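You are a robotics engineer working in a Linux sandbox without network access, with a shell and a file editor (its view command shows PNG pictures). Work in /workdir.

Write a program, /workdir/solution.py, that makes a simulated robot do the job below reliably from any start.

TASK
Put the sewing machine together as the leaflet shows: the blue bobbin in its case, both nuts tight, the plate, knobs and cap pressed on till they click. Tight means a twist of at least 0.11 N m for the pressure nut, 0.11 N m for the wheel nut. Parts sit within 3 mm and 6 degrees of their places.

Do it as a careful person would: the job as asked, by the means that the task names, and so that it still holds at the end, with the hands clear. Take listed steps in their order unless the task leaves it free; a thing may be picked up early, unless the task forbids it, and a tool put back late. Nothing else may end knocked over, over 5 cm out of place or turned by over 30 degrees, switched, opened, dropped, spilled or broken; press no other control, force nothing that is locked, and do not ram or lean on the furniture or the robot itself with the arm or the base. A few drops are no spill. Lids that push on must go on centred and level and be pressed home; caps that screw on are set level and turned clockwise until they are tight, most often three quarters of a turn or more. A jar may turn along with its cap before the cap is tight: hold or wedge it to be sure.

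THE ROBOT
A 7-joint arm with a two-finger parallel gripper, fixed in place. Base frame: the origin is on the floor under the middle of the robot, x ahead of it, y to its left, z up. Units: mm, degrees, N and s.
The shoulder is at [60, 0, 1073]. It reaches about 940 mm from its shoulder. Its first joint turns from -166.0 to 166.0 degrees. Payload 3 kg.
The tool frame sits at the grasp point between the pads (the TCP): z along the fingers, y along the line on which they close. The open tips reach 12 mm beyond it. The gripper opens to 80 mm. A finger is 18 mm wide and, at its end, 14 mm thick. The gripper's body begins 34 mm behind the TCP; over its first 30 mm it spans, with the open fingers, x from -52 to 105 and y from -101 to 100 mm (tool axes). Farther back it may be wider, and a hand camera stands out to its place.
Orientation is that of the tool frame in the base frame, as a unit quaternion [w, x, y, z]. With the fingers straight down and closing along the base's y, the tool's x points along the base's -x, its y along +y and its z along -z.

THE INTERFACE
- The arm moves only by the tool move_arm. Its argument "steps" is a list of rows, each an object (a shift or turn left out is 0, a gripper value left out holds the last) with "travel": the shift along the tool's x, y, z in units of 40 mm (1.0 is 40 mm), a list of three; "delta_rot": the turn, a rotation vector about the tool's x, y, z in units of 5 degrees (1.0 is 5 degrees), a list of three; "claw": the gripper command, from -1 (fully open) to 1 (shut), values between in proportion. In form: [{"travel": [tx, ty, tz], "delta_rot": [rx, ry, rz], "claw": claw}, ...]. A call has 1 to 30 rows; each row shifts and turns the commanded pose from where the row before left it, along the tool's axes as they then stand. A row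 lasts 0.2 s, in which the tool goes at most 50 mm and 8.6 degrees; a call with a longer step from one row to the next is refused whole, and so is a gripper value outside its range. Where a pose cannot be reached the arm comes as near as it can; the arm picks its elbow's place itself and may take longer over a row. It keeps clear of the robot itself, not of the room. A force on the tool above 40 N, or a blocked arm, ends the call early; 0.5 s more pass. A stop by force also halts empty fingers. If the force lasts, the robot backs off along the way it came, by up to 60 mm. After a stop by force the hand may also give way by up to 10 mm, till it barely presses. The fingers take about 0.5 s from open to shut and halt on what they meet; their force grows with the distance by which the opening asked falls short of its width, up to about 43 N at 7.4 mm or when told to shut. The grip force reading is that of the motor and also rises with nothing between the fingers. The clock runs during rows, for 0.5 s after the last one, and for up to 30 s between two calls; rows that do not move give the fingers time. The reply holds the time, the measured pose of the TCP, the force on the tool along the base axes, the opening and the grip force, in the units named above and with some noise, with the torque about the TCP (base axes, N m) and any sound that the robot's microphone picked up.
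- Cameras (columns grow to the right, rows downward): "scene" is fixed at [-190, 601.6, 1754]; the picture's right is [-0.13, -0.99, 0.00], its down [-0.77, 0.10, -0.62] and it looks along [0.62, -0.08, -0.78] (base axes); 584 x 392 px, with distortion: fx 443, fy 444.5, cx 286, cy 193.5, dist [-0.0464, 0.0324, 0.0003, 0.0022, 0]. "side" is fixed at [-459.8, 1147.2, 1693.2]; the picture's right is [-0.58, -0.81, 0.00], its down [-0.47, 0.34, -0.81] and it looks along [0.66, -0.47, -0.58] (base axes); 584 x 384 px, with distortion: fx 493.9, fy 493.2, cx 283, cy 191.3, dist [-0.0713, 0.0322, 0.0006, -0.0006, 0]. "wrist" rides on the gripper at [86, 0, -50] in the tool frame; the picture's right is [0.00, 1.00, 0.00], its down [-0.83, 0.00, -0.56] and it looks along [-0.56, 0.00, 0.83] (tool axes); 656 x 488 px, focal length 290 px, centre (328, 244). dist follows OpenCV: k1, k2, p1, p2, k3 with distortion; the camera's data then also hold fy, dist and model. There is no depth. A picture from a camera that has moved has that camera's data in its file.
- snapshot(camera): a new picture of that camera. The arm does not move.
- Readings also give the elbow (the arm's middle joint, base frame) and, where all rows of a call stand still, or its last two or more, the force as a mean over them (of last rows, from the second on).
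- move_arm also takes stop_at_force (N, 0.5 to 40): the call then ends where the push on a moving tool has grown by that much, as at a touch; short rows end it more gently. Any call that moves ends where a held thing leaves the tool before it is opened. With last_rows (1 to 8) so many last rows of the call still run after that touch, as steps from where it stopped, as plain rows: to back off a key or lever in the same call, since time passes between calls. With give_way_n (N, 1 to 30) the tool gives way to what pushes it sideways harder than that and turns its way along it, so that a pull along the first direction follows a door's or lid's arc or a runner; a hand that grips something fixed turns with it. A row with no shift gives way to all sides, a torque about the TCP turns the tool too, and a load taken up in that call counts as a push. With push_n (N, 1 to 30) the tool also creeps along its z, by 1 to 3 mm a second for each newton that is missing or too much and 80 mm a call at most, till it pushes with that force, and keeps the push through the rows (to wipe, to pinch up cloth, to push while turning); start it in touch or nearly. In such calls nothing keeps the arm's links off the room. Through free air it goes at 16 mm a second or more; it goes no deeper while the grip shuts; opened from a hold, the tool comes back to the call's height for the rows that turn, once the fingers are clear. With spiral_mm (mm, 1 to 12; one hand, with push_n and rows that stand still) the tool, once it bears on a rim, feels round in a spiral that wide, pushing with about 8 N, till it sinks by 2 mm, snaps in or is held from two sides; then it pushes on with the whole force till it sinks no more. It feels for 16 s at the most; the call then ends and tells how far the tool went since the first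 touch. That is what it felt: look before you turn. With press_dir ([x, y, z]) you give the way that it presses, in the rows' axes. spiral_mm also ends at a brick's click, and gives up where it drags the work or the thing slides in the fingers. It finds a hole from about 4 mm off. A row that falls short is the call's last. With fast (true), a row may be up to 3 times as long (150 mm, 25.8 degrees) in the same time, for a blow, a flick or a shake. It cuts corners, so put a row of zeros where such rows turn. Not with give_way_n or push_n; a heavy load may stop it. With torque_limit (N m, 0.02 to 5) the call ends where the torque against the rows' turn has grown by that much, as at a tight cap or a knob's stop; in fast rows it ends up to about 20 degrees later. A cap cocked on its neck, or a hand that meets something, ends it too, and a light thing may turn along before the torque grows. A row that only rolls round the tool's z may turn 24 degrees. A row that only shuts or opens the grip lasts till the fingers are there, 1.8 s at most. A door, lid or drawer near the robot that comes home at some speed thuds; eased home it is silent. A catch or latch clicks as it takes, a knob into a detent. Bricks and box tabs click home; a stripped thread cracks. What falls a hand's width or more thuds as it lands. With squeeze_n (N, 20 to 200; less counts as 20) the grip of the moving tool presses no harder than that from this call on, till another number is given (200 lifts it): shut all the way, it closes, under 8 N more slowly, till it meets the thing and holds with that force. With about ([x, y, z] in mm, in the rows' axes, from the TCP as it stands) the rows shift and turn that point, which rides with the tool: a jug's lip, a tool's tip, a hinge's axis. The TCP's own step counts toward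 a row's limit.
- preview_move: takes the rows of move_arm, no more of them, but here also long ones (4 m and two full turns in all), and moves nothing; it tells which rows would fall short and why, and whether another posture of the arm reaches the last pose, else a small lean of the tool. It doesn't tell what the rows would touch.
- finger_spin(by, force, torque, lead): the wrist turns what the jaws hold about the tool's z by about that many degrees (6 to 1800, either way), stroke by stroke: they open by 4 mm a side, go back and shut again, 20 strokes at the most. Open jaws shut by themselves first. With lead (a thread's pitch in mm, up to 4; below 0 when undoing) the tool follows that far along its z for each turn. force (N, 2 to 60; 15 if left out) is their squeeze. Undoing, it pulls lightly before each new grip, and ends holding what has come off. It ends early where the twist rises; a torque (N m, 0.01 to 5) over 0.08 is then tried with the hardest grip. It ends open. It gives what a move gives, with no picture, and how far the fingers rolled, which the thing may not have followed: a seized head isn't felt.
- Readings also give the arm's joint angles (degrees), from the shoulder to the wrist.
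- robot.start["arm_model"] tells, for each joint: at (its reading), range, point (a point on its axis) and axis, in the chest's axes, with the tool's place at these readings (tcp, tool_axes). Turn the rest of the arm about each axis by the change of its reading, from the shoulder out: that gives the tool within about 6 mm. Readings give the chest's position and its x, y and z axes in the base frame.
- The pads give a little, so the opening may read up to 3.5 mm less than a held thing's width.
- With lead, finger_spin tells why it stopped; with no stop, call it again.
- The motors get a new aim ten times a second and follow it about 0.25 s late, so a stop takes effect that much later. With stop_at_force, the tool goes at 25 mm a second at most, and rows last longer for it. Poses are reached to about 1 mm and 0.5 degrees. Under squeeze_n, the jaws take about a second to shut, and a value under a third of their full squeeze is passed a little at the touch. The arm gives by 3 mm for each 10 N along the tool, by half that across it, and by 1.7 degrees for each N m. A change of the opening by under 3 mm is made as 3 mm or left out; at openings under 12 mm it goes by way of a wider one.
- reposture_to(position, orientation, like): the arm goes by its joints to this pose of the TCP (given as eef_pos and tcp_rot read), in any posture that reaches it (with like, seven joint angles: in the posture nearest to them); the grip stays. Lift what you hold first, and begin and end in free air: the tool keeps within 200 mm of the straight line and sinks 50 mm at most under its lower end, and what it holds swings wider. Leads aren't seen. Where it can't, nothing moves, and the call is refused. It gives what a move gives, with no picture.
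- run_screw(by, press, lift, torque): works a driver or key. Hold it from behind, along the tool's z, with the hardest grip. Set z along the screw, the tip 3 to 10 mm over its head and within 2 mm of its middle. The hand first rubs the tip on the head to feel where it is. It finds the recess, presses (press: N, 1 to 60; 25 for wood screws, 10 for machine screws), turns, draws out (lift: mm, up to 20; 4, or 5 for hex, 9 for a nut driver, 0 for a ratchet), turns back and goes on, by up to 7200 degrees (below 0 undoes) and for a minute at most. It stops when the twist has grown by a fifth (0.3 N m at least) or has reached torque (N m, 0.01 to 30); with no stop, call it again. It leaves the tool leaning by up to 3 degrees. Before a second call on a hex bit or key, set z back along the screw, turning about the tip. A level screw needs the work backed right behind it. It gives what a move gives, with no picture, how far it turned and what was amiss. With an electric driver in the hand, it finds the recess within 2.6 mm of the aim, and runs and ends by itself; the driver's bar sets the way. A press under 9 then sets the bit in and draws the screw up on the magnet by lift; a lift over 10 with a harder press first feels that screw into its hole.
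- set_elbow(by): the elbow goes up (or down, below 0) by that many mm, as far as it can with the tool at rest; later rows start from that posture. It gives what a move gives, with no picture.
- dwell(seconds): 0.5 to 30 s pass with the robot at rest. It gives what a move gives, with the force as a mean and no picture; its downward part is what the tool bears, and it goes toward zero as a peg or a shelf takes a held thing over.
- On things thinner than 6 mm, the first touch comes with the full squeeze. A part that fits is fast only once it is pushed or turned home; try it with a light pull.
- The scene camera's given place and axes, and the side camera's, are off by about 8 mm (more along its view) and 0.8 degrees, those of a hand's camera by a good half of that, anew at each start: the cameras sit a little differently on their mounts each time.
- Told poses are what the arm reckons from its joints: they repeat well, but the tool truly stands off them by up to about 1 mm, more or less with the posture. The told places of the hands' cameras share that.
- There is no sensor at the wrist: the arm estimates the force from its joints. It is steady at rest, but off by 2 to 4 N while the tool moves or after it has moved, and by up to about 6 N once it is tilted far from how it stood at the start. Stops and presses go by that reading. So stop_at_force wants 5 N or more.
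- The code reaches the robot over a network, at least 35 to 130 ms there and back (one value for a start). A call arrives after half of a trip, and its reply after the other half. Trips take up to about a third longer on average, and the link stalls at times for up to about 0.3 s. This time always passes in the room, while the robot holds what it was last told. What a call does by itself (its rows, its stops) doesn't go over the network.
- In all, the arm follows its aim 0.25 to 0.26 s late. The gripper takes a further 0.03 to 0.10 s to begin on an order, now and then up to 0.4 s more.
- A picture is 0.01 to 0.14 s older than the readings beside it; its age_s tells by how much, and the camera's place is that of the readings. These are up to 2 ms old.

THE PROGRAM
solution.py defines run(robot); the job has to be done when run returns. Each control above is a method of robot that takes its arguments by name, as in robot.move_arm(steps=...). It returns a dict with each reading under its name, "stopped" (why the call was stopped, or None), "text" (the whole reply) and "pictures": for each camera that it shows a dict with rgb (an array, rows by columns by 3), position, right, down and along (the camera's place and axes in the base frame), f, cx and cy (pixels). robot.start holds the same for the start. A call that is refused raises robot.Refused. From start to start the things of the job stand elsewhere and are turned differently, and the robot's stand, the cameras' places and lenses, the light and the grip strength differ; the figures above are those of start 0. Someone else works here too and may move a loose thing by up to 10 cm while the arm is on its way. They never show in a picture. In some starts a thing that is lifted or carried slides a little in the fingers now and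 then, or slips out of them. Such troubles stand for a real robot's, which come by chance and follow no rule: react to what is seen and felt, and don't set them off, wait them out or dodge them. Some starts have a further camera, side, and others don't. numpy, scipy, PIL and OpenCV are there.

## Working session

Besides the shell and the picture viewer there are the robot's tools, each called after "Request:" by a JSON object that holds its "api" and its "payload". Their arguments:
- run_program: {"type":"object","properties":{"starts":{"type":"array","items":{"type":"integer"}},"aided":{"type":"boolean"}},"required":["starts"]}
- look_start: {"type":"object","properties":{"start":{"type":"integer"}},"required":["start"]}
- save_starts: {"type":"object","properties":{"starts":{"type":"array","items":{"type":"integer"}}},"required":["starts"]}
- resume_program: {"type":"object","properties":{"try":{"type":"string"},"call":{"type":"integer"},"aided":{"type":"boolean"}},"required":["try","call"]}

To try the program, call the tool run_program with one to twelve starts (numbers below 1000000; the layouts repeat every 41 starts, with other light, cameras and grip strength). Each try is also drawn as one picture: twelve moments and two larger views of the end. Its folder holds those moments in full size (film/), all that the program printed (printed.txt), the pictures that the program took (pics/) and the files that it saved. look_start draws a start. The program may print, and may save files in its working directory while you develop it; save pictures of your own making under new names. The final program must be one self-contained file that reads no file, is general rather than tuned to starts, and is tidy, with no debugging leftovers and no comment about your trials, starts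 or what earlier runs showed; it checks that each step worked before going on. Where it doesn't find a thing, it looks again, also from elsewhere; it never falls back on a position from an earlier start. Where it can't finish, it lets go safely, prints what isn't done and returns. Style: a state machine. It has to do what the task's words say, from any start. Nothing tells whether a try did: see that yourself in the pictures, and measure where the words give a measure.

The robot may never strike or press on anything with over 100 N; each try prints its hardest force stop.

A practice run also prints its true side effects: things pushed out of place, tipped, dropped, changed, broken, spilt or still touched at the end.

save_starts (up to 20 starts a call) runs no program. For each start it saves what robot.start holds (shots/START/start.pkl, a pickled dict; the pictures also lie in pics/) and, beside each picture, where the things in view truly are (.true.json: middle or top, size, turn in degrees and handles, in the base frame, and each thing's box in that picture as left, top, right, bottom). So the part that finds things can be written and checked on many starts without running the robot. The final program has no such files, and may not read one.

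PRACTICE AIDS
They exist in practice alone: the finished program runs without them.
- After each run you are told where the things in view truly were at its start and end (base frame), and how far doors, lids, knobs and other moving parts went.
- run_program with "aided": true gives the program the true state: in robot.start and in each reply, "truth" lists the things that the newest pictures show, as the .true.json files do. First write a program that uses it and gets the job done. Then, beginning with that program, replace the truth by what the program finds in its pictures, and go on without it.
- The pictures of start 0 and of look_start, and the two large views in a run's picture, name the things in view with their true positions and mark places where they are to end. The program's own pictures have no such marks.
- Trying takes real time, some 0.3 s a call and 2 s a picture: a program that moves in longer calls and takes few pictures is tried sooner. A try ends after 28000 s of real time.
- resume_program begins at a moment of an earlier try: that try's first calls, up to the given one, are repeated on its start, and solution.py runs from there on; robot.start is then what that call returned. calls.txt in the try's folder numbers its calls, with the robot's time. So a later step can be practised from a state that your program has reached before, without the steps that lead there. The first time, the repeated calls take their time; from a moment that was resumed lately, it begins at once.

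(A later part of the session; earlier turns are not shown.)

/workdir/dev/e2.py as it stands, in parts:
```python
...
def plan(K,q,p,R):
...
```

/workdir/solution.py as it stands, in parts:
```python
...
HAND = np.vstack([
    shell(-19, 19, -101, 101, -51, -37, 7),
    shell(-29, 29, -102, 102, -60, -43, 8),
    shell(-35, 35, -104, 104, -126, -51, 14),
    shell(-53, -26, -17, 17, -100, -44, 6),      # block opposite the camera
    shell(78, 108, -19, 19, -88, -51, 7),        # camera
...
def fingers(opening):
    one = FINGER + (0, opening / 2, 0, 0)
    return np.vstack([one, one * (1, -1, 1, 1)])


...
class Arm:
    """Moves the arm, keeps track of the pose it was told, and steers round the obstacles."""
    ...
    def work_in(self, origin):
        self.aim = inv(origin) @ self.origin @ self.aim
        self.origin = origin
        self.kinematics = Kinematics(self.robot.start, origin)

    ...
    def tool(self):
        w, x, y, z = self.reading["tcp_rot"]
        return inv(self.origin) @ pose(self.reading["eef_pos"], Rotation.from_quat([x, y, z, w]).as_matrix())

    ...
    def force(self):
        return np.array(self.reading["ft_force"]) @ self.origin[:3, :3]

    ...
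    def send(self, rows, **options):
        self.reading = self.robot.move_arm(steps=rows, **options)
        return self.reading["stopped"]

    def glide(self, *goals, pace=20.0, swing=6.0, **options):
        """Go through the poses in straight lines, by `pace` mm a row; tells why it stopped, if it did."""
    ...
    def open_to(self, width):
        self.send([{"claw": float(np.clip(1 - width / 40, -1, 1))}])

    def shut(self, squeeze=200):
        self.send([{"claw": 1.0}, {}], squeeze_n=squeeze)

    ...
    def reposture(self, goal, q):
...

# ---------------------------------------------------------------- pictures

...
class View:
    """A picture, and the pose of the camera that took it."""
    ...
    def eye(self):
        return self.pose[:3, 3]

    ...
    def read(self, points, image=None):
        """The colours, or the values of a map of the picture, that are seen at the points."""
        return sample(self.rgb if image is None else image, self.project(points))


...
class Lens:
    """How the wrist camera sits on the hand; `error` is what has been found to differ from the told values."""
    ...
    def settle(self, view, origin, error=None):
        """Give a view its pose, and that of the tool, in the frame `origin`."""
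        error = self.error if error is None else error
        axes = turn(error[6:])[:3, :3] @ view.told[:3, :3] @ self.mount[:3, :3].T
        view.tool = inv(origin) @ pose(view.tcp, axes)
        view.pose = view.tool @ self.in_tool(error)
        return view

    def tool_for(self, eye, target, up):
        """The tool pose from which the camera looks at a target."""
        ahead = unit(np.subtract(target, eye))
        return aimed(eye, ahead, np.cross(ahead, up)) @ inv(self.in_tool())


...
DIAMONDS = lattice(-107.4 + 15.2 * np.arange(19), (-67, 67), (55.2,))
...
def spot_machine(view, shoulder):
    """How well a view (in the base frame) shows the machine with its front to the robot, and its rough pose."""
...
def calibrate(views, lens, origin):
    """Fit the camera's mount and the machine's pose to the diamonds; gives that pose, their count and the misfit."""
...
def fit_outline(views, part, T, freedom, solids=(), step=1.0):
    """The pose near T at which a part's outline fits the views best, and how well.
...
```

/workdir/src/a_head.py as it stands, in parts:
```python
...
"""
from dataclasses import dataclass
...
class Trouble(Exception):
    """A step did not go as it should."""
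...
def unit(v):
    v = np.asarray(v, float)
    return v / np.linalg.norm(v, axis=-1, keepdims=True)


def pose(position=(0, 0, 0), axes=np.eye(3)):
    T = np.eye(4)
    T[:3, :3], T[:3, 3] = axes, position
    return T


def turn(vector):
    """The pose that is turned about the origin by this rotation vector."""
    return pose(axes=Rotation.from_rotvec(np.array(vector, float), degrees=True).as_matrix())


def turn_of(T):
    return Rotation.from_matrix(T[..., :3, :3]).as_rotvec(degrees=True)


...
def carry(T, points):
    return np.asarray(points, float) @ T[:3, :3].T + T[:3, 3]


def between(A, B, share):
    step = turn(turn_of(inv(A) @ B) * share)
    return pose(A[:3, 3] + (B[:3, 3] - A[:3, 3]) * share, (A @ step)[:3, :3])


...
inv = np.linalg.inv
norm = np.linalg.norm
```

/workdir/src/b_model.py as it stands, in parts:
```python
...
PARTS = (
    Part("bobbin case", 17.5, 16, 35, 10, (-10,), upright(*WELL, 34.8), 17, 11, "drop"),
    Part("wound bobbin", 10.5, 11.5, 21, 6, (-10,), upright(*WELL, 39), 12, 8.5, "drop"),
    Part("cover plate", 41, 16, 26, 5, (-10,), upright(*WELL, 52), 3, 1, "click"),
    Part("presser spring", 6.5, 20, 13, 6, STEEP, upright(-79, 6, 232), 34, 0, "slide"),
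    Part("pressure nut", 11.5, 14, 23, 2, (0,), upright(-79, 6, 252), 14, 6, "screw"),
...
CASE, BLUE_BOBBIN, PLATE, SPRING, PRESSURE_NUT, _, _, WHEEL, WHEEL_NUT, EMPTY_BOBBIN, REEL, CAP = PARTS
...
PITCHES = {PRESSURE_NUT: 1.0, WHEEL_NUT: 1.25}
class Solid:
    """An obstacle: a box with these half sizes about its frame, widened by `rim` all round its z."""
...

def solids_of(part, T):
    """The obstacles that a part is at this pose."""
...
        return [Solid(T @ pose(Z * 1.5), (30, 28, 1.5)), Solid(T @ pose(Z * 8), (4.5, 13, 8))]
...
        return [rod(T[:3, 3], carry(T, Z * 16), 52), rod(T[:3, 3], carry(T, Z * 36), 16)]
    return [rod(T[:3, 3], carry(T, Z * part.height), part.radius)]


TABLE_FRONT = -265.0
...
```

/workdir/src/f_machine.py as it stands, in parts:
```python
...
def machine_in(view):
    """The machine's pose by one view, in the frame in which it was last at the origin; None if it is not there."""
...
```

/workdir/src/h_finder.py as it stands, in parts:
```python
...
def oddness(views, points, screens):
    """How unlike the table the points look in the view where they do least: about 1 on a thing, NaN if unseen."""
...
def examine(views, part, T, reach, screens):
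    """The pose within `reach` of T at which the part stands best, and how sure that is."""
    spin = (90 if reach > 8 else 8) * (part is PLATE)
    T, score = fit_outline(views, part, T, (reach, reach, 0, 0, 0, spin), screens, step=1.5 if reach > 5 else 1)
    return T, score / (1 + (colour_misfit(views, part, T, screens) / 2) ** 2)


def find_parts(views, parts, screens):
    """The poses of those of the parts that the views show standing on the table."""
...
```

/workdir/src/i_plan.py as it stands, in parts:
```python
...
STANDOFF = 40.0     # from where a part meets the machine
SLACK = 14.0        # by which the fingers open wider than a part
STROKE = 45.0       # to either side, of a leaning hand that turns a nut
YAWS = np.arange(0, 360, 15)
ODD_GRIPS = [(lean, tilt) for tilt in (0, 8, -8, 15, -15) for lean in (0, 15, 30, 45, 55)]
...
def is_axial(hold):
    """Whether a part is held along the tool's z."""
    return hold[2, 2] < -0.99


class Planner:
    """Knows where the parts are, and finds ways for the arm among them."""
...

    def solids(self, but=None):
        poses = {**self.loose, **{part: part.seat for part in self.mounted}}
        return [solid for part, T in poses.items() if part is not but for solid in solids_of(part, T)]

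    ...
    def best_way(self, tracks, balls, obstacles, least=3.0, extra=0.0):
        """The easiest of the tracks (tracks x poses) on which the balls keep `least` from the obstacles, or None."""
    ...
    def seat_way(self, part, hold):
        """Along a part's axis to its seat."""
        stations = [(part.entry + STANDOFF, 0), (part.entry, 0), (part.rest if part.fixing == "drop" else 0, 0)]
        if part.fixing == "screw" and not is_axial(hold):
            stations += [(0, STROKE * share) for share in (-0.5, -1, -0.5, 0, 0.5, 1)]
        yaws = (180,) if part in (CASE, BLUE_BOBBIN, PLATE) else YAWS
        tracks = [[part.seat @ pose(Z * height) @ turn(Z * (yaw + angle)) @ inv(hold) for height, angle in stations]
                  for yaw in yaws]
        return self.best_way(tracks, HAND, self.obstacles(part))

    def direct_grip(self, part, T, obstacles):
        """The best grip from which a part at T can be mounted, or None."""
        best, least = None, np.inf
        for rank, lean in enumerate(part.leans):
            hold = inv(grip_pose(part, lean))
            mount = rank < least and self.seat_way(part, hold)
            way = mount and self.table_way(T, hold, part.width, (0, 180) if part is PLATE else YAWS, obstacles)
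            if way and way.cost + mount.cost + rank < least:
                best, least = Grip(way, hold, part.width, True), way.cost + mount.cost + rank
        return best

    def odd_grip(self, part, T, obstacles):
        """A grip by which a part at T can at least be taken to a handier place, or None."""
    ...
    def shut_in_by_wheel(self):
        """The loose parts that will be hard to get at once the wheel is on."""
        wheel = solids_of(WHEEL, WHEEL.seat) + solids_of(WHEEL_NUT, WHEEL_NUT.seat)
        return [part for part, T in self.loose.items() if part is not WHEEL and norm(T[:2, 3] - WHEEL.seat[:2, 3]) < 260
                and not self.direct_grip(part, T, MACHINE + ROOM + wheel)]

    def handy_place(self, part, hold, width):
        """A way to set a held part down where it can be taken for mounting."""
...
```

```bash
cd /workdir && python3 - <<'EOF'
s=open('/workdir/src/i_plan.py').read()
s=s.replace('''STROKE = 45.0       # to either side, of a leaning hand that turns a nut
''','''STROKES = (45, 30, 20)  # to either side, of a leaning hand that turns a nut
''')
a=s.index('        stations = [(part.entry + STANDOFF'); b=s.index('    def direct_grip')
s=s[:a]+'''        stations = [(part.entry + STANDOFF, 0), (part.entry, 0), (part.rest if part.fixing == "drop" else 0, 0)]
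        strokes = (0,)
        if part.fixing == "screw" and not is_axial(hold):
            strokes = STROKES
            stations += [(0, share) for share in (-0.5, -1, -0.5, 0, 0.5, 1)]
        yaws = (180,) if part in (CASE, BLUE_BOBBIN, PLATE) else YAWS
        tracks = [[part.seat @ pose(Z * height) @ turn(Z * (yaw + share * stroke)) @ inv(hold) for height, share in stations]
                  for stroke in strokes for yaw in yaws]
        return self.best_way(tracks, HAND, self.obstacles(part), extra=np.repeat(np.arange(len(strokes)) * 1.5, len(yaws)))

'''+s[b:]
open('/workdir/src/i_plan.py','w').write(s)
EOF
cat > src/j_job.py <<'EOF'


# ---------------------------------------------------------------- the job

# Where the camera stands, what it looks at, and which way is up in its picture.
OVERVIEW = (0, -120, 540), (0, -30, 0), (0, -1, 0)
FRONT_LEFT = (-110, -230, 330), (-30, -20, 60), (0, 1, 0)
FRONT_RIGHT = (130, -230, 330), (40, -20, 60), (0, 1, 0)
SURVEY = (
    ((-190, -110, 420), (-170, -30, 0), (-1, -0.3, 0)),
    FRONT_LEFT,
    FRONT_RIGHT,
    ((220, -100, 420), (190, -20, 0), (1, -0.3, 0)),
    ((30, -10, 440), (10, -20, 0), (0, 1, 0)),
    ((20, -200, 340), (20, -60, 55), (0, -1, 0)),
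)
TOUCH = 8.0         # N, clear of the noise in the force reading
PRESS = 33.0        # N, at most, to make a part click
TIGHT = 0.17        # N m, with a margin over what the task asks
SETBACKS = 7        # for one part, before the job is given up
TWIST_STOP = "twist"


class Job:
    """The state machine: each state is a method that returns the next state, or None at the end."""

    def __init__(self, robot):
        self.robot = robot
        self.arm = Arm(robot)
        self.lens = Lens(robot.start["pictures"]["wrist"], self.arm.tool)
        self.plan = Planner(self.arm)
        self.part = None        # the part being worked on
        self.grip = None
        self.hold = None        # its pose in the tool's frame, while it hangs in the fingers
        self.way = None         # to its seat
        self.refuge = None      # a free pose to back off to, while the hand is close to something
        self.setbacks = Counter()

    def run(self):
        state = self.find_machine
        while state:
            try:
                state = state()
            except (Trouble, self.robot.Refused) as trouble:
                state = self.after_setback(trouble)

    def after_setback(self, trouble):
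        print(f"{self.part.name if self.part else 'machine'}: {trouble}")
        self.setbacks[self.part] += 1
        if self.setbacks[self.part] > SETBACKS + 3:
            return self.report
        return self.give_up if self.setbacks[self.part] > SETBACKS else self.back_off

    # ------------------------------------------------------------ senses and small moves

    @property
    def to_do(self):
        return [part for part in PARTS if part not in self.plan.mounted]

    @property
    def screens(self):
        return SCREENS + self.plan.solids(but=self.part)

    def holding(self):
        return self.hold is not None and -4 < self.arm.opening - self.grip.width < 2

    def keep_hold(self):
        if not self.holding():
            raise Trouble("it is not in the fingers")

    def snap(self):
        self.arm.send([{}])
        picture = self.robot.snapshot(camera="wrist")["pictures"]["wrist"]
        return self.lens.settle(View(picture, np.array(self.arm.reading["eef_pos"]), self.arm.opening), self.arm.origin)

    def travel(self, way):
        self.arm.travel(way.track[0], way.joints, self.plan.obstacles() + [TABLE])

    def look(self, eye, target, up):
        """A view from this outlook, or None if the camera cannot get there."""
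        rolls = np.array([0, 20, -20, 45, -45, 90, -90, 180])
        ahead = unit(np.subtract(target, eye))
        tracks = [[self.lens.tool_for(eye, target, carry(turn(ahead * roll), up))] for roll in rolls]
        way = self.plan.best_way(tracks, np.vstack([HAND, fingers(80)]), self.plan.obstacles(), 20, np.abs(rolls) / 12)
        if not way:
            return None
        self.travel(way)
        return self.snap()

    def slide(self, *goals, **options):
        """A move on which nothing should be met."""
        stopped = self.arm.glide(*goals, **options)
        if stopped:
            raise Trouble(f"a move was stopped: {stopped}")

    def feel(self, goal):
        """Move on until something is really touched; one stop by force may be noise."""
        for _ in range(5):
            before = self.arm.tool[:3, 3]
            stopped = self.arm.glide(goal, pace=2, stop_at_force=TOUCH)
            if not stopped or norm(self.arm.tool[:3, 3] - before) < 1.2:
                return

    def height(self):
        """How far the held part is over its seat."""
        return (inv(self.part.seat) @ self.arm.tool @ self.hold)[2, 3]

    def over_seat(self, height, angle=0.0):
        """The tool pose that has the held part on its axis, that high and turned by that angle."""
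        heading = (inv(self.part.seat) @ self.way.track[0])[:2, 1]
        yaw = np.degrees(np.arctan2(-heading[0], heading[1]))
        return self.part.seat @ pose((*self.offset, height)) @ turn(Z * (yaw + angle)) @ inv(self.hold)

    def let_go(self, room=8):
        self.arm.open_to(self.grip.width + room)
        self.hold = None
        self.arm.load = np.zeros((0, 4))

    def retreat(self):
        if self.refuge is not None:
            self.slide(self.refuge, pace=10)
            self.refuge = None

    def forget_the_moved(self, view):
        """Drop from the map the loose parts whose places the view shows bare."""
        for part, T in list(self.plan.loose.items()):
            points = carry(T, CIRCLE * min(part.radius, 25) * 0.6 + Z * 2)
            odd = oddness([view], points, SCREENS + self.plan.solids(but=part))
            if (odd < 0.5).mean() > 0.7:
                del self.plan.loose[part]

    # ------------------------------------------------------------ states: finding things

    def find_machine(self):
        pictures = self.robot.start["pictures"].values()
        shoulder = carry(self.arm.origin, self.arm.kinematics.shoulder)
        score, origin = max((spot_machine(View(picture), shoulder) for picture in pictures), key=lambda spot: spot[0])
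        if score < 0.4:
            raise Trouble("it is not seen")
        self.arm.work_in(origin)
        return self.survey

    def survey(self):
        views = [self.look(*OVERVIEW)]
        shoulder = carry(self.arm.origin, self.arm.kinematics.shoulder)
        score, origin = spot_machine(self.lens.settle(views[0], np.eye(4)), shoulder)
        if score < 0.4:
            raise Trouble("it is not where it seemed to be")
        self.arm.work_in(calibrate(views, self.lens, origin))
        views += filter(None, (self.look(*outlook) for outlook in SURVEY))
        self.arm.work_in(calibrate(views, self.lens, self.arm.origin))
        self.plan.loose = find_parts(views, self.to_do, SCREENS + self.plan.solids())
        return self.search

    def search(self):
        """Look for the parts that are not on the map, first near the last place of work."""
        near = self.arm.tool[:3, 3] * (1, 1, 0)
        toward = unit((self.arm.kinematics.shoulder - near) * (1, 1, 0))
        outlooks = [(near + carry(turn(Z * angle), toward) * 90 + Z * 330, near, -toward) for angle in (0, 70, -70)]
        for outlook in (*outlooks, *SURVEY, OVERVIEW):
            if len(self.plan.loose) == len(self.to_do):
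                break
            view = self.look(*outlook)
            if view:
                self.forget_the_moved(view)
                missing = [part for part in self.to_do if part not in self.plan.loose]
                self.plan.loose.update(find_parts([view], missing, SCREENS + self.plan.solids(margin=5)))
        return self.choose

    def choose(self):
        """The next part of the leaflet, and the grip to take it by."""
        if not self.to_do:
            return self.finish
        self.part = self.to_do[0]
        if self.part not in self.plan.loose:
            raise Trouble("it is not found")
        for part in self.plan.shut_in_by_wheel() if self.part is WHEEL else ():
            self.grip = self.plan.odd_grip(part, self.plan.loose[part], self.plan.obstacles(part))
            if self.grip and self.setbacks[part] < SETBACKS / 2:
                self.part = part
                return self.approach
        T, obstacles = self.plan.loose[self.part], self.plan.obstacles(self.part)
        self.grip = self.plan.direct_grip(self.part, T, obstacles) or self.plan.odd_grip(self.part, T, obstacles)
        if not self.grip:
            raise Trouble("the hand cannot get at it")
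        return self.approach

    # ------------------------------------------------------------ states: taking a part

    def approach(self):
        self.travel(self.grip.way)
        self.arm.open_to(self.grip.width + SLACK)
        view, expected = self.snap(), self.plan.loose[self.part]
        T, sure = examine([view], self.part, expected, 7, self.screens)
        self.forget_the_moved(view)
        if sure < 0.27 or self.part not in self.plan.loose:
            self.plan.loose.pop(self.part, None)
            raise Trouble("it is no longer where it was")
        self.plan.loose[self.part] = T
        self.grip.way.track = T @ inv(expected) @ self.grip.way.track
        return self.grasp

    def grasp(self):
        self.refuge, above, goal = self.grip.way.track
        self.slide(above, pace=15)
        self.arm.glide(goal, pace=5, stop_at_force=TOUCH + 2)
        if self.arm.tool[2, 3] > goal[2, 3] + 2:
            self.feel(goal)
        if self.arm.tool[2, 3] > goal[2, 3] + 2:
            del self.plan.loose[self.part]
            raise Trouble("the fingers met something on their way down")
        if examine([self.snap()], self.part, self.plan.loose.pop(self.part), 3, self.screens)[1] < 0.22:
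            raise Trouble("it is not between the fingers")
        self.arm.shut()
        self.hold = self.grip.hold
        self.keep_hold()
        self.arm.load = np.array([[*carry(self.hold, Z * self.part.height / 2), np.hypot(self.part.radius, self.part.height / 2)]])
        return self.lift

    def lift(self):
        self.slide(pose(Z * 15) @ self.arm.aim, pace=5)
        self.retreat()
        self.keep_hold()
        return self.bring if self.grip.direct else self.set_down

    def set_down(self):
        """Stand the held part on a free place from which it is easy to take."""
        way = self.plan.handy_place(self.part, self.hold, self.grip.width)
        self.travel(way)
        self.keep_hold()
        self.refuge, above, goal = way.track
        self.slide(between(above, goal, 0.6), pace=10)
        self.feel(pose(Z * -4) @ goal)
        self.keep_hold()
        self.let_go(SLACK)
        self.plan.loose[self.part] = goal @ self.grip.hold
        self.retreat()
        return self.choose

    # ------------------------------------------------------------ states: mounting it

    def bring(self):
        self.way = self.plan.seat_way(self.part, self.hold)
        if not self.way:
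            raise Trouble("the hand cannot bring it to its place")
        self.travel(self.way)
        self.keep_hold()
        self.offset = np.zeros(2)
        return self.insert

    def insert(self):
        part = self.part
        self.check_hold()
        self.refuge = self.over_seat(part.entry + STANDOFF)
        self.slide(self.over_seat(part.entry + 7), pace=12)
        goal = part.rest if part.fixing == "drop" else part.rest - 5
        self.feel(self.over_seat(goal))
        self.keep_hold()
        if self.height() > part.rest + 3:
            self.feel_for_hole()
            self.feel(self.over_seat(goal))
            self.keep_hold()
        if self.height() > part.rest + 3:
            raise Trouble(f"it stops {self.height() - part.rest:.0f} mm short")
        return {"click": self.press, "screw": self.screw}.get(part.fixing, self.release)

    def check_hold(self):
        view = self.snap()
        T, score = fit_outline([view], self.part, view.tool @ self.hold, (3, 1, 3, 0, 4, 0))
        self.seen_hold = inv(view.tool) @ T, score

    def feel_for_hole(self):
        along = -self.part.seat[:3, 2] @ self.arm.tool[:3, :3]
        self.arm.send([{}] * 3, push_n=10, spiral_mm=4, press_dir=along.tolist())
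        self.arm.aim = self.arm.tool
        self.offset = (inv(self.part.seat) @ self.arm.tool @ self.hold)[:2, 3]

    def press(self):
        for depth in range(2, 15, 2):
            stopped = self.arm.glide(self.over_seat(self.part.rest - depth), pace=1, stop_at_force=PRESS)
            if "snap" in str(self.arm.reading.get("heard")):
                self.slide(self.over_seat(self.height()), pace=2)
                return self.release
            if stopped:
                break
        raise Trouble("it does not click")

    def screw(self):
        return self.spin if is_axial(self.hold) else self.stroke

    def spin(self):
        """Run the nut down with the wrist, till the twist asked for is met twice over."""
        pitch, height, rolled, posture = PITCHES[self.part], self.height(), 0.0, self.arm.joints
        self.slide(self.over_seat(height - 0.7), pace=1)
        poses = [self.over_seat(height * share) for share in (1, 0)]
        self.hold = None
        for _ in range(12):
            self.arm.reading = reply = self.robot.finger_spin(by=540, force=15, torque=TIGHT, lead=pitch)
            rolled += reply["fingers rolled"]
            self.arm.reposture(between(*poses, min(rolled / 360 * pitch / height, 1)), posture)
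            if TWIST_STOP in str(reply["stopped"]) and reply["fingers rolled"] < 12:
                print(f"{self.part.name}: tight after {rolled / 360:.1f} turns")
                return self.release
        raise Trouble("it does not come tight")

    def stroke(self):
        """Turn the nut by swinging a leaning hand round its axis, till the fingers slip on it under the twist."""
        pitch, height, axis = PITCHES[self.part], self.height() - 0.7, self.part.seat[:3, 2]
        swing = norm(turn_of(inv(self.way.track[2]) @ self.way.track[-1]))
        angle, posture, twists = 0.0, None, []
        self.slide(self.over_seat(height), pace=1)
        for count in range(int((self.part.rest / pitch + 4) * 180 / swing)):
            readings = []
            for end in np.linspace(angle, -swing, 4)[1:]:
                helix = [self.over_seat(max(height + (a - angle) / 360 * pitch, -0.3), a) for a in np.linspace(angle, end, 5)[1:]]
                self.slide(*helix, swing=8)
                height, angle = height + (end - angle) / 360 * pitch, end
                arm = (self.arm.tool[:3, 3] - self.part.seat[:3, 3]) / 1000
                readings.append((self.arm.torque + np.cross(arm, self.arm.force)) @ axis)
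            twists.append(np.mean(readings))
            self.twists = twists, readings
            self.arm.open_to(self.part.width + 8)
            twist = np.mean(twists[-4:]) - np.mean(twists[:15])
            if height < 0 and twist > TIGHT:
                print(f"{self.part.name}: tight at about {twist:.2f} N m")
                return self.release
            self.slide(*[self.over_seat(max(height, -0.3), a) for a in np.linspace(-swing, swing, 13)[1:]], swing=8)
            angle, posture = swing, self.arm.joints if posture is None else posture
            self.arm.reposture(self.over_seat(max(height, -0.3), angle), posture)
            self.arm.shut(24)
            self.keep_hold()
        raise Trouble("it does not come tight")

    def release(self):
        self.let_go(5 if self.part.fixing == "drop" else 8)
        self.refuge = pose(self.part.seat[:3, 2] * (self.part.entry + STANDOFF)) @ self.arm.aim
        self.retreat()
        return self.verify

    def verify(self):
        """See that the part sits in its place, and whether the machine has shifted."""
        part = self.part
        self.plan.mounted.append(part)
        views = [self.snap()]
        self.arm.open_to(60)
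        views.append(self.look(*(FRONT_LEFT if part.seat[0, 3] < 50 else FRONT_RIGHT)))
        shift = machine_in(views[-1])
        if shift is not None and norm(carry(shift, DIAMONDS) - DIAMONDS, axis=1).max() > 1:
            self.plan.loose = {other: inv(shift) @ T for other, T in self.plan.loose.items()}
            self.arm.work_in(self.arm.origin @ shift)
            views = [self.lens.settle(view, self.arm.origin) for view in views]
        self.forget_the_moved(views[-1])
        T, score = fit_outline(views, part, part.seat, (1, 1, 7, 0, 0, 0))
        self.seen_seat = (inv(part.seat) @ T)[:3, 3], score, shift
        if score < 0.3 or abs((inv(part.seat) @ T)[2, 3]) > 3:
            self.plan.mounted.remove(part)
            raise Trouble("it is not seen in its place")
        print(f"{part.name}: in place")
        return self.search

    # ------------------------------------------------------------ states: setbacks and the end

    def back_off(self):
        if self.holding():
            self.retreat()
            return self.set_down
        if self.hold is not None and self.arm.opening > 3:
            self.let_go()
        self.hold, self.arm.load = None, np.zeros((0, 4))
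        self.retreat()
        return self.search if self.part else self.find_machine

    def give_up(self):
        return self.report

    def finish(self):
        self.look(*OVERVIEW)
        return self.report

    def report(self):
        print("Not done: " + ", ".join(part.name for part in self.to_do) if self.to_do else "The machine is put together.")


def run(robot):
    Job(robot).run()
EOF
python3 - <<'EOF'
s=open('/workdir/src/a_head.py').read()
s=s.replace("from dataclasses","from collections import Counter\nfrom dataclasses"); open('/workdir/src/a_head.py','w').write(s)
s=open('/workdir/src/i_plan.py').read()
s=s.replace("def solids(self, but=None):","def solids(self, but=None, margin=0):").replace("for solid in solids_of(part, T)]","for solid in solids_of(part, T, margin)]")
open('/workdir/src/i_plan.py','w').write(s)
s=open('/workdir/src/b_model.py').read()
a=s.index('def solids_of'); b=s.index('TABLE_FRONT =')
s=s[:a]+'''def solids_of(part, T, margin=0):
    """The obstacles that a part is at this pose."""
    if part is PLATE:
        shapes = [((30, 28, 1.5), 0), ((4.5, 13, 8), 0)]
    elif part is WHEEL:
        shapes = [((0, 0, 8), 52), ((0, 0, 18), 17)]
    else:
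        shapes = [((0, 0, part.height / 2), part.radius)]
    return [Solid(T @ pose(Z * half[2]), half + Z * margin, rim + margin) for half, rim in shapes]


'''+s[b:]
open('/workdir/src/b_model.py','w').write(s)
EOF
cat > dev/spy.py <<'EOF'


# ---- development only
import pickle, traceback
np.set_printoptions(suppress=True,precision=2,linewidth=220)
STATES=('find_machine','survey','search','choose','approach','grasp','lift','set_down','bring','insert','press','spin','stroke','release','verify','back_off')
class Spy(Job):
    def __init__(s,robot):
        s.log=[]; s.truth={}; s.state=''; s.calls=0; s.lines=[]
        Job.__init__(s,Tap(robot,s))
    def say(s,*a): s.lines.append(' '.join(str(x) for x in a))
    def snap(s):
        v=Job.snap(s); d=s.robot.last
        s.log.append(dict(name=s.state+(' '+s.part.name if s.part else ''),pic=d['pictures']['wrist'],tcp=v.tcp,opening=v.opening,aim=s.arm.aim,truth=d.get('truth'),origin=s.arm.origin,hold=s.hold,loose={p.name:T for p,T in s.plan.loose.items()},mounted=[p.name for p in s.plan.mounted],call=s.calls))
        for t in d.get('truth') or []:
            o=s.truth.get(t['name']); s.truth[t['name']]=t
            if o and (norm(np.subtract(o['centre'],t['centre']))>2.5 or abs(o['tilt']-t['tilt'])>5) and not (s.part and t['name']==s.part.name and s.state in('insert','verify','set_down')):
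                s.say('   !moved',t['name'],carry(inv(s.arm.origin),o['centre']).round(),'->',carry(inv(s.arm.origin),t['centre']).round(),'tilt',t['tilt'],'in',s.state)
        return v
    def true(s,p): t=s.truth.get(p.name); return (carry(inv(s.arm.origin),t['centre']),t['tilt']) if t else (np.zeros(3),-1)
    def check_hold(s):
        Job.check_hold(s); H,sc=s.seen_hold; D=inv(s.hold)@H; c,tilt=s.true(s.part)
        s.say('   hold fit',D[:3,3],turn_of(D)[1].round(1),round(sc,2),'true',carry(inv(s.arm.tool@s.hold),c)-Z*s.part.height/2,tilt)
    def after_setback(s,t):
        s.say('   TROUBLE',t,s.arm.reading['time']); return Job.after_setback(s,t)
    def run(s):
        for n in STATES:
            if hasattr(s,n): setattr(s,n,s.wrap(n,getattr(s,n)))
        try: Job.run(s)
        finally: s.save()
    def save(s):
        open('spy.txt','w').write('\n'.join(s.lines)+'\n')
        pickle.dump(dict(log=s.log,origin=s.arm.origin,error=s.lens.error,mount=s.lens.mount),open('log.pkl','wb'))
    def wrap(s,n,f):
        def g():
            s.state=n
            try: return f()
            finally:
                o=''
                if n=='survey': o=f'{s.arm.origin[:3,3]} found {len(s.plan.loose)}'
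                if n=='choose' and s.grip: o=f'lean {np.degrees(np.arccos(np.clip(-s.grip.hold[2,2],-1,1))):.0f} direct {s.grip.direct} cost {s.grip.way.cost:.1f}'
                if n=='grasp': o=f'w{s.arm.opening} g{s.arm.reading["gripper_force"]}'
                if n in('insert','press') and s.hold is not None: o=f'h{s.height():.1f} F{s.arm.force@s.part.seat[:3,:3]} off{s.offset}'
                if n=='stroke': o=np.array(s.twists[0])
                if n=='verify' and hasattr(s,'seen_seat'): d,sc,sh=s.seen_seat; c,tilt=s.true(s.part); o=f'{d} {sc:.2f} shift {None if sh is None else (sh[:2,3],turn_of(sh)[2].round(2))} true {carry(inv(s.part.seat),c)-Z*s.part.height/2} {tilt}'
                if o is not None and (len(o) or n in('set_down','back_off','spin')): s.say(f'#{s.calls} {n} {s.part.name if s.part else ""}',o)
        return g
class Tap:
    def __init__(s,robot,spy): s.r=robot; s.spy=spy; s.start=robot.start; s.Refused=robot.Refused
    def __getattr__(s,n):
        def f(**k):
            s.spy.calls+=1; s.last=d=getattr(s.r,n)(**k)
            if d.get('heard') or (d.get('stopped') and 'as much as was asked' not in d['stopped']) or 'spiral_mm' in k or n=='finger_spin':
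                s.spy.say(f'   #{s.spy.calls} {s.spy.state} {n}',d.get('heard') or '',(d.get('stopped') or '')[:110],{x:d[x] for x in d if x not in ('time','eef_pos','tcp_rot','ft_force','mean force','ft_torque','gripper_force','joint angles','elbow','chest position','chest axes',"joints allow a turn about the tool's z of",'text','stopped','pictures','truth','taken','heard')})
            return d
        return f
def run(robot): Spy(robot).run()
EOF
cat > dev/mk.sh <<'EOF'
cd /workdir; cat src/[a-y]_*.py "$@" > solution.py; python3 -m py_compile solution.py && python3 -m pyflakes solution.py 2>/dev/null | grep -v redefinition; rm -rf __pycache__; true
EOF
sh dev/mk.sh dev/spy.py
```

```text
(no output)
```

Request:
{"api": "run_program", "payload": {"starts": [24,12], "aided": true}}

```text
start 24: the program ran to its end; ended at 549 s after 360 calls; force stops 0; side effects: none; picture: runs/017_start24/film.png
truly, at the start (base frame, mm): bobbin case middle [119.0, 477.0, 738.0], turned -115.0 degrees; wound bobbin middle [275.0, 317.0, 736.0], turned 88.0 degrees; presser spring middle [296.0, 188.0, 740.0], turned 79.0 degrees; hand wheel middle [553.0, 122.0, 748.0], turned -140.0 degrees; thread reel middle [409.0, 96.0, 752.0], turned 155.0 degrees; empty bobbin middle [201.0, 654.0, 736.0], turned -79.0 degrees; cover plate middle [121.0, 624.0, 738.0], turned -159.0 degrees; pressure nut middle [320.0, 235.0, 737.0], turned 108.0 degrees; tension knob middle [257.0, 251.0, 740.0], turned -166.0 degrees; stitch knob middle [678.0, 308.0, 741.0], turned 118.0 degrees; wheel nut middle [569.0, -7.0, 738.0], turned 54.0 degrees; reel cap middle [675.0, 189.0, 737.0], turned -156.0 degrees; sewing machine middle [403.0, 410.0, 872.0], turned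 -45.0 degrees
truly, at the end (base frame, mm): bobbin case middle [287.0, 510.0, 773.0], turned 31.0 degrees; wound bobbin middle [286.0, 510.0, 775.0], turned -44.0 degrees; presser spring middle [296.0, 188.0, 740.0], turned 79.0 degrees; hand wheel middle [553.0, 122.0, 748.0], turned -140.0 degrees; thread reel middle [409.0, 96.0, 752.0], turned 155.0 degrees; empty bobbin middle [201.0, 654.0, 736.0], turned -79.0 degrees; cover plate middle [84.0, 528.0, 738.0], turned -82.0 degrees; pressure nut middle [320.0, 235.0, 737.0], turned 108.0 degrees; tension knob middle [257.0, 251.0, 740.0], turned -166.0 degrees; stitch knob middle [678.0, 308.0, 741.0], turned 118.0 degrees; wheel nut middle [569.0, -7.0, 738.0], turned 54.0 degrees; reel cap middle [675.0, 189.0, 737.0], turned -156.0 degrees; sewing machine middle [403.0, 410.0, 872.0], turned -45.0 degrees; leaflet middle [367.0, 819.0, 863.0], turned -35.0 degrees
bobbin case: in place
wound bobbin: in place
cover plate: it does not click
cover plate: it does not click
cover plate: it does not click
cover plate: it does not click
cover plate: it stops 6 mm short
cover plate: it does not click
cover plate: it does not click
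cover plate: the arm was stopped on its way: the held thing left the tool; the commanded pose is now the measured one
Not done: cover plate, presser spring, pressure nut, stitch knob, tension knob, hand wheel, wheel nut, empty bobbin, thread reel, reel cap

start 12: the program ran to its end; ended at 504 s after 336 calls; force stops 2, the hardest at 61 N; side effects: none; picture: runs/017_start12/film.png
truly, at the start (base frame, mm): bobbin case middle [205.0, 461.0, 738.0], turned -66.0 degrees; wound bobbin middle [281.0, 728.0, 736.0], turned 52.0 degrees; presser spring middle [27.0, 628.0, 740.0], turned -97.0 degrees; hand wheel middle [617.0, 240.0, 748.0], turned -89.0 degrees; thread reel middle [473.0, 146.0, 752.0], turned 48.0 degrees; empty bobbin middle [145.0, 647.0, 736.0], turned -1.0 degrees; cover plate middle [186.0, 715.0, 738.0], turned -167.0 degrees; pressure nut middle [74.0, 529.0, 737.0], turned 35.0 degrees; tension knob middle [190.0, 391.0, 740.0], turned 103.0 degrees; stitch knob middle [590.0, 62.0, 741.0], turned -167.0 degrees; wheel nut middle [525.0, 179.0, 738.0], turned 52.0 degrees; reel cap middle [360.0, 326.0, 737.0], turned 115.0 degrees
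truly, at the end (base frame, mm): bobbin case middle [286.0, 579.0, 773.0], turned 149.0 degrees; wound bobbin middle [287.0, 580.0, 775.0], turned -151.0 degrees; presser spring middle [27.0, 628.0, 740.0], turned -97.0 degrees; hand wheel middle [617.0, 240.0, 748.0], turned -89.0 degrees; thread reel middle [473.0, 146.0, 752.0], turned 48.0 degrees; empty bobbin middle [145.0, 647.0, 736.0], turned -1.0 degrees; cover plate middle [267.0, 592.0, 793.0], turned 124.0 degrees; pressure nut middle [74.0, 529.0, 737.0], turned 35.0 degrees; tension knob middle [190.0, 391.0, 740.0], turned 103.0 degrees; stitch knob middle [590.0, 62.0, 741.0], turned -167.0 degrees; wheel nut middle [525.0, 179.0, 738.0], turned 52.0 degrees; reel cap middle [360.0, 326.0, 737.0], turned 115.0 degrees; sewing machine middle [403.0, 481.0, 872.0], turned -45.0 degrees; leaflet middle [343.0, 922.0, 863.0], turned -34.0 degrees
bobbin case: in place
wound bobbin: the arm was stopped on its way: the held thing left the tool; the commanded pose is now the measured one
wound bobbin: the arm was stopped on its way: stopped in row 22: the force on the tool passed its limit at 61 N (the readings are from after the stop); the commanded pose is now the measured one
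cover plate: it stops 4 mm short
cover plate: the arm was stopped on its way: the force on the tool passed its limit at 44 N (the readings are from after the stop); the commanded pose is now the measured one
cover plate: it does not click
cover plate: it does not click
cover plate: it does not click
cover plate: it does not click
cover plate: the arm was stopped on its way: the held thing left the tool; the commanded pose is now the measured one
cover plate: it is no longer where it was
Not done: cover plate, presser spring, pressure nut, stitch knob, tension knob, hand wheel, wheel nut, empty bobbin, thread reel, reel cap
```

```bash
cd /workdir; ls; ls src dev runs; wc -l src/*; cat src/a_head.py src/b_model.py
```

```text
dev
pics
runs
shots
solution.py
src
start0
dev:
ba0.py
ba1.py
ba2.py
base.py
coarse.pkl
coarse.py
col.py
drawlay.py
e1.py
e2.py
e3.py
e4.py
ef.py
geo.py
job0.py
kin.py
lay.pkl
lib.py
mk.sh
mont.py
p1.py
p2.py
p3.py
p4.py
p5.py
p6.py
p7.py
pl.py
pr.sh
prof.py
reach.py
spy.py
t1.py
t2.py
t3.py
t4.py
t5.py
t6.py
t7.py
truthlay.py
views24.pkl

runs:
004_start9
005_start24
006_start24
007_start24
008_start24
009_start24
010_start0
010_start10
010_start24
011_start24
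012_start29
013_start29
014_start29
015_start29
016_start0
016_start12
016_start17
016_start23
016_start25
016_start27
016_start3
016_start39
016_start4
016_start40
016_start5
016_start9
017_start12
017_start24

src:
a_head.py
b_model.py
c_kin.py
d_arm.py
e_view.py
f_machine.py
g_outline.py
h_finder.py
i_plan.py
j_job.py
   72 src/a_head.py
  124 src/b_model.py
  161 src/c_kin.py
  130 src/d_arm.py
  109 src/e_view.py
  135 src/f_machine.py
   83 src/g_outline.py
  108 src/h_finder.py
  129 src/i_plan.py
  385 src/j_job.py
 1436 total
"""Put the sewing machine together in the order of its leaflet.

Lengths are in mm, angles in degrees, poses are 4 x 4 matrices. Once the machine is found,
all poses are in its frame: the origin lies on the table under the middle of its base,
x points to the hand wheel's end, y to the back and z up.
"""
from collections import Counter
from dataclasses import dataclass
from functools import cached_property, lru_cache

import cv2
import numpy as np
from scipy.optimize import least_squares, linear_sum_assignment
from scipy.spatial.transform import Rotation

X, Y, Z = np.eye(3)


class Trouble(Exception):
    """A step did not go as it should."""


# ---------------------------------------------------------------- geometry

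def unit(v):
    v = np.asarray(v, float)
    return v / np.linalg.norm(v, axis=-1, keepdims=True)


def pose(position=(0, 0, 0), axes=np.eye(3)):
    T = np.eye(4)
    T[:3, :3], T[:3, 3] = axes, position
    return T


def turn(vector):
    """The pose that is turned about the origin by this rotation vector."""
    return pose(axes=Rotation.from_rotvec(np.array(vector, float), degrees=True).as_matrix())


def turn_of(T):
    return Rotation.from_matrix(T[..., :3, :3]).as_rotvec(degrees=True)


def square(axes):
    u, _, vt = np.linalg.svd(axes)
    return u @ vt


def aimed(position, z, x):
    """The pose at a position with its z along z and its x as near to x as can be."""
    z = unit(z)
    x = unit(np.asarray(x, float) - z * np.dot(x, z))
    return pose(position, np.column_stack([x, np.cross(z, x), z]))


def carry(T, points):
    return np.asarray(points, float) @ T[:3, :3].T + T[:3, 3]


def between(A, B, share):
    step = turn(turn_of(inv(A) @ B) * share)
    return pose(A[:3, 3] + (B[:3, 3] - A[:3, 3]) * share, (A @ step)[:3, :3])


def lattice(*spans):
    return np.stack(np.meshgrid(*spans, indexing="ij"), -1).reshape(-1, len(spans)).astype(float)


inv = np.linalg.inv
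norm = np.linalg.norm


# ---------------------------------------------------------------- the machine and its parts

@dataclass(frozen=True, eq=False)
class Part:
    """A part's frame lies in the middle of the side that goes on first; its z points away."""
    name: str
    radius: float
    height: float
    width: float        # where the fingers take it
    tips: float         # height of the finger tips over its foot
    leans: tuple        # of the hand against its axis, the best first
    seat: np.ndarray    # where it belongs
    entry: float        # how far over its seat it first meets the machine
    rest: float         # how far over its seat a light push leaves it
    fixing: str


def upright(x, y, z):
    return pose((x, y, z))


WELL = (-154.0, -12.0)
STEEP = (0, 15, 30, 40)
PARTS = (
    Part("bobbin case", 17.5, 16, 35, 10, (-10,), upright(*WELL, 34.8), 17, 11, "drop"),
    Part("wound bobbin", 10.5, 11.5, 21, 6, (-10,), upright(*WELL, 39), 12, 8.5, "drop"),
    Part("cover plate", 41, 16, 26, 5, (-10,), upright(*WELL, 52), 3, 1, "click"),
    Part("presser spring", 6.5, 20, 13, 6, STEEP, upright(-79, 6, 232), 34, 0, "slide"),
    Part("pressure nut", 11.5, 14, 23, 2, (0,), upright(-79, 6, 252), 14, 6, "screw"),
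    Part("stitch knob", 19, 22, 38, 5, STEEP, aimed((114, -35.8, 125), -Y, Z), 14, 2, "click"),
    Part("tension knob", 14, 20, 28, 5, STEEP, aimed((-77, -27.5, 165), -Y, Z), 14, 2, "click"),
    Part("hand wheel", 52, 36, 34.5, 17, STEEP + (45,), aimed((161.3, 0, 200), X, Z), 47, 0, "slide"),
    Part("wheel nut", 16, 17, 32, 2, STEEP + (45,), aimed((197.5, 0, 200), X, Z), 11, 7.5, "screw"),
    Part("empty bobbin", 10.5, 11.5, 21, 2, STEEP, upright(117, 0, 240), 13, 0, "slide"),
    Part("thread reel", 15.5, 44, 31, 24, STEEP, upright(24, 0, 227.7), 56.3, 0, "slide"),
    Part("reel cap", 13, 15, 26, 2, STEEP, upright(24, 0, 271.7), 12.3, 2, "click"),
)
CASE, BLUE_BOBBIN, PLATE, SPRING, PRESSURE_NUT, _, _, WHEEL, WHEEL_NUT, EMPTY_BOBBIN, REEL, CAP = PARTS
HANDLE_THICKNESS = 9.0
PITCHES = {PRESSURE_NUT: 1.0, WHEEL_NUT: 1.25}


class Solid:
    """An obstacle: a box with these half sizes about its frame, widened by `rim` all round its z."""

    def __init__(self, frame, half, rim=0.0):
        self.middle = frame[:3, 3].astype(np.float32)
        self.axes = frame[:3, :3].astype(np.float32)
        self.half = np.array(half, np.float32)
        self.rim = np.float32(rim)
        self.reach = np.abs(self.axes) @ (self.half + (rim, rim, 0))

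    def distance(self, points):
        out = np.maximum(np.abs((points - self.middle) @ self.axes) - self.half, 0)
        return np.hypot(np.maximum(np.hypot(out[..., 0], out[..., 1]) - self.rim, 0), out[..., 2])

    def hides(self, eye, points):
        """Whether its box stands between the eye and each of the points."""
        start, rays = (eye - self.middle) @ self.axes, (points - eye) @ self.axes + 1e-9
        half = self.half + (self.rim, self.rim, 0)
        one, other = (-half - start) / rays, (half - start) / rays
        enter, leave = np.minimum(one, other).max(-1), np.maximum(one, other).min(-1)
        return (enter < leave) & (enter < 1) & (leave > 0)


def block(x0, x1, y0, y1, z0, z1):
    low, high = np.array([x0, y0, z0]), np.array([x1, y1, z1])
    return Solid(pose((low + high) / 2), (high - low) / 2)


def rod(start, end, radius):
    along = np.subtract(end, start)
    return Solid(aimed(np.add(start, end) / 2, along, (0.6, 0.7, 0.4)), (0, 0, norm(along) / 2), radius)


def solids_of(part, T, margin=0):
    """The obstacles that a part is at this pose."""
    if part is PLATE:
        shapes = [((30, 28, 1.5), 0), ((4.5, 13, 8), 0)]
    elif part is WHEEL:
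        shapes = [((0, 0, 8), 52), ((0, 0, 18), 17)]
    else:
        shapes = [((0, 0, part.height / 2), part.radius)]
    return [Solid(T @ pose(Z * half[2]), half + Z * margin, rim + margin) for half, rim in shapes]


TABLE_FRONT = -265.0
TABLE = block(-600, 600, TABLE_FRONT - 10, 440, -60, 0)
MACHINE = [
    block(-205, 205, -100, 100, 0, 27),         # base
    block(-192, 192, -88, 88, 0, 55),           # bed
    block(-105, -54, -27, 27, 120, 232),        # head
    block(-100, -62, -26, 16, 55, 120),         # needle and presser foot
    block(-63, -51, -42, -26, 205, 225),        # take-up lever
    rod((-54, 0, 200), (50, 0, 200), 30),       # arm
    rod((50, 0, 200), (162, 0, 200), 37),
    rod((117, 0, 55), (117, 0, 200), 38),       # column
    rod((117, 0, 55), (117, 0, 80), 50),
    rod((162, 0, 200), (208, 0, 200), 6),       # shaft
    rod((-77, -27, 165), (-77, -42, 165), 4),   # knob spindles
    rod((114, -35, 125), (114, -50, 125), 4),
    rod((-79, 6, 230), (-79, 6, 266), 3),       # presser post, reel pin, winder
    rod((24, 0, 228), (24, 0, 284), 3),
    rod((117, 0, 235), (117, 0, 253), 3),
]
LEAFLET = pose((-315, 264, 0)) @ turn(Z * 10)
LEAFLET_BOARD = Solid(LEAFLET @ pose((0, -120, 0)) @ turn(X * -30) @ pose((0, 70, 155)), (257, 70, 175))
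ROOM = [
    LEAFLET_BOARD,
    block(595, 900, -900, 900, -700, 2000),     # walls
    block(-900, 900, 435, 900, -700, 2000),
]


def grip_pose(part, lean, tilt=0, squared=False):
    """The tool in the frame of a part that it takes; leaning above 0 lifts the camera, tilting lifts one finger.

    Shutting the fingers takes the tilt out: the part is then `squared` to the pads.
    """
    s, c = np.sin(np.radians(lean)), np.cos(np.radians(lean))
    tips = max(part.tips, 1.5 + (part.width / 2 + 19) * np.sin(np.radians(abs(tilt))))
    pads = pose(Z * (tips + 8 * c + 9 * abs(s))) @ turn(X * (0 if squared else tilt))
    return pads @ aimed((0, 0, 0), (s, 0, -c), (c, 0, s)) @ pose(Z * -4)
```

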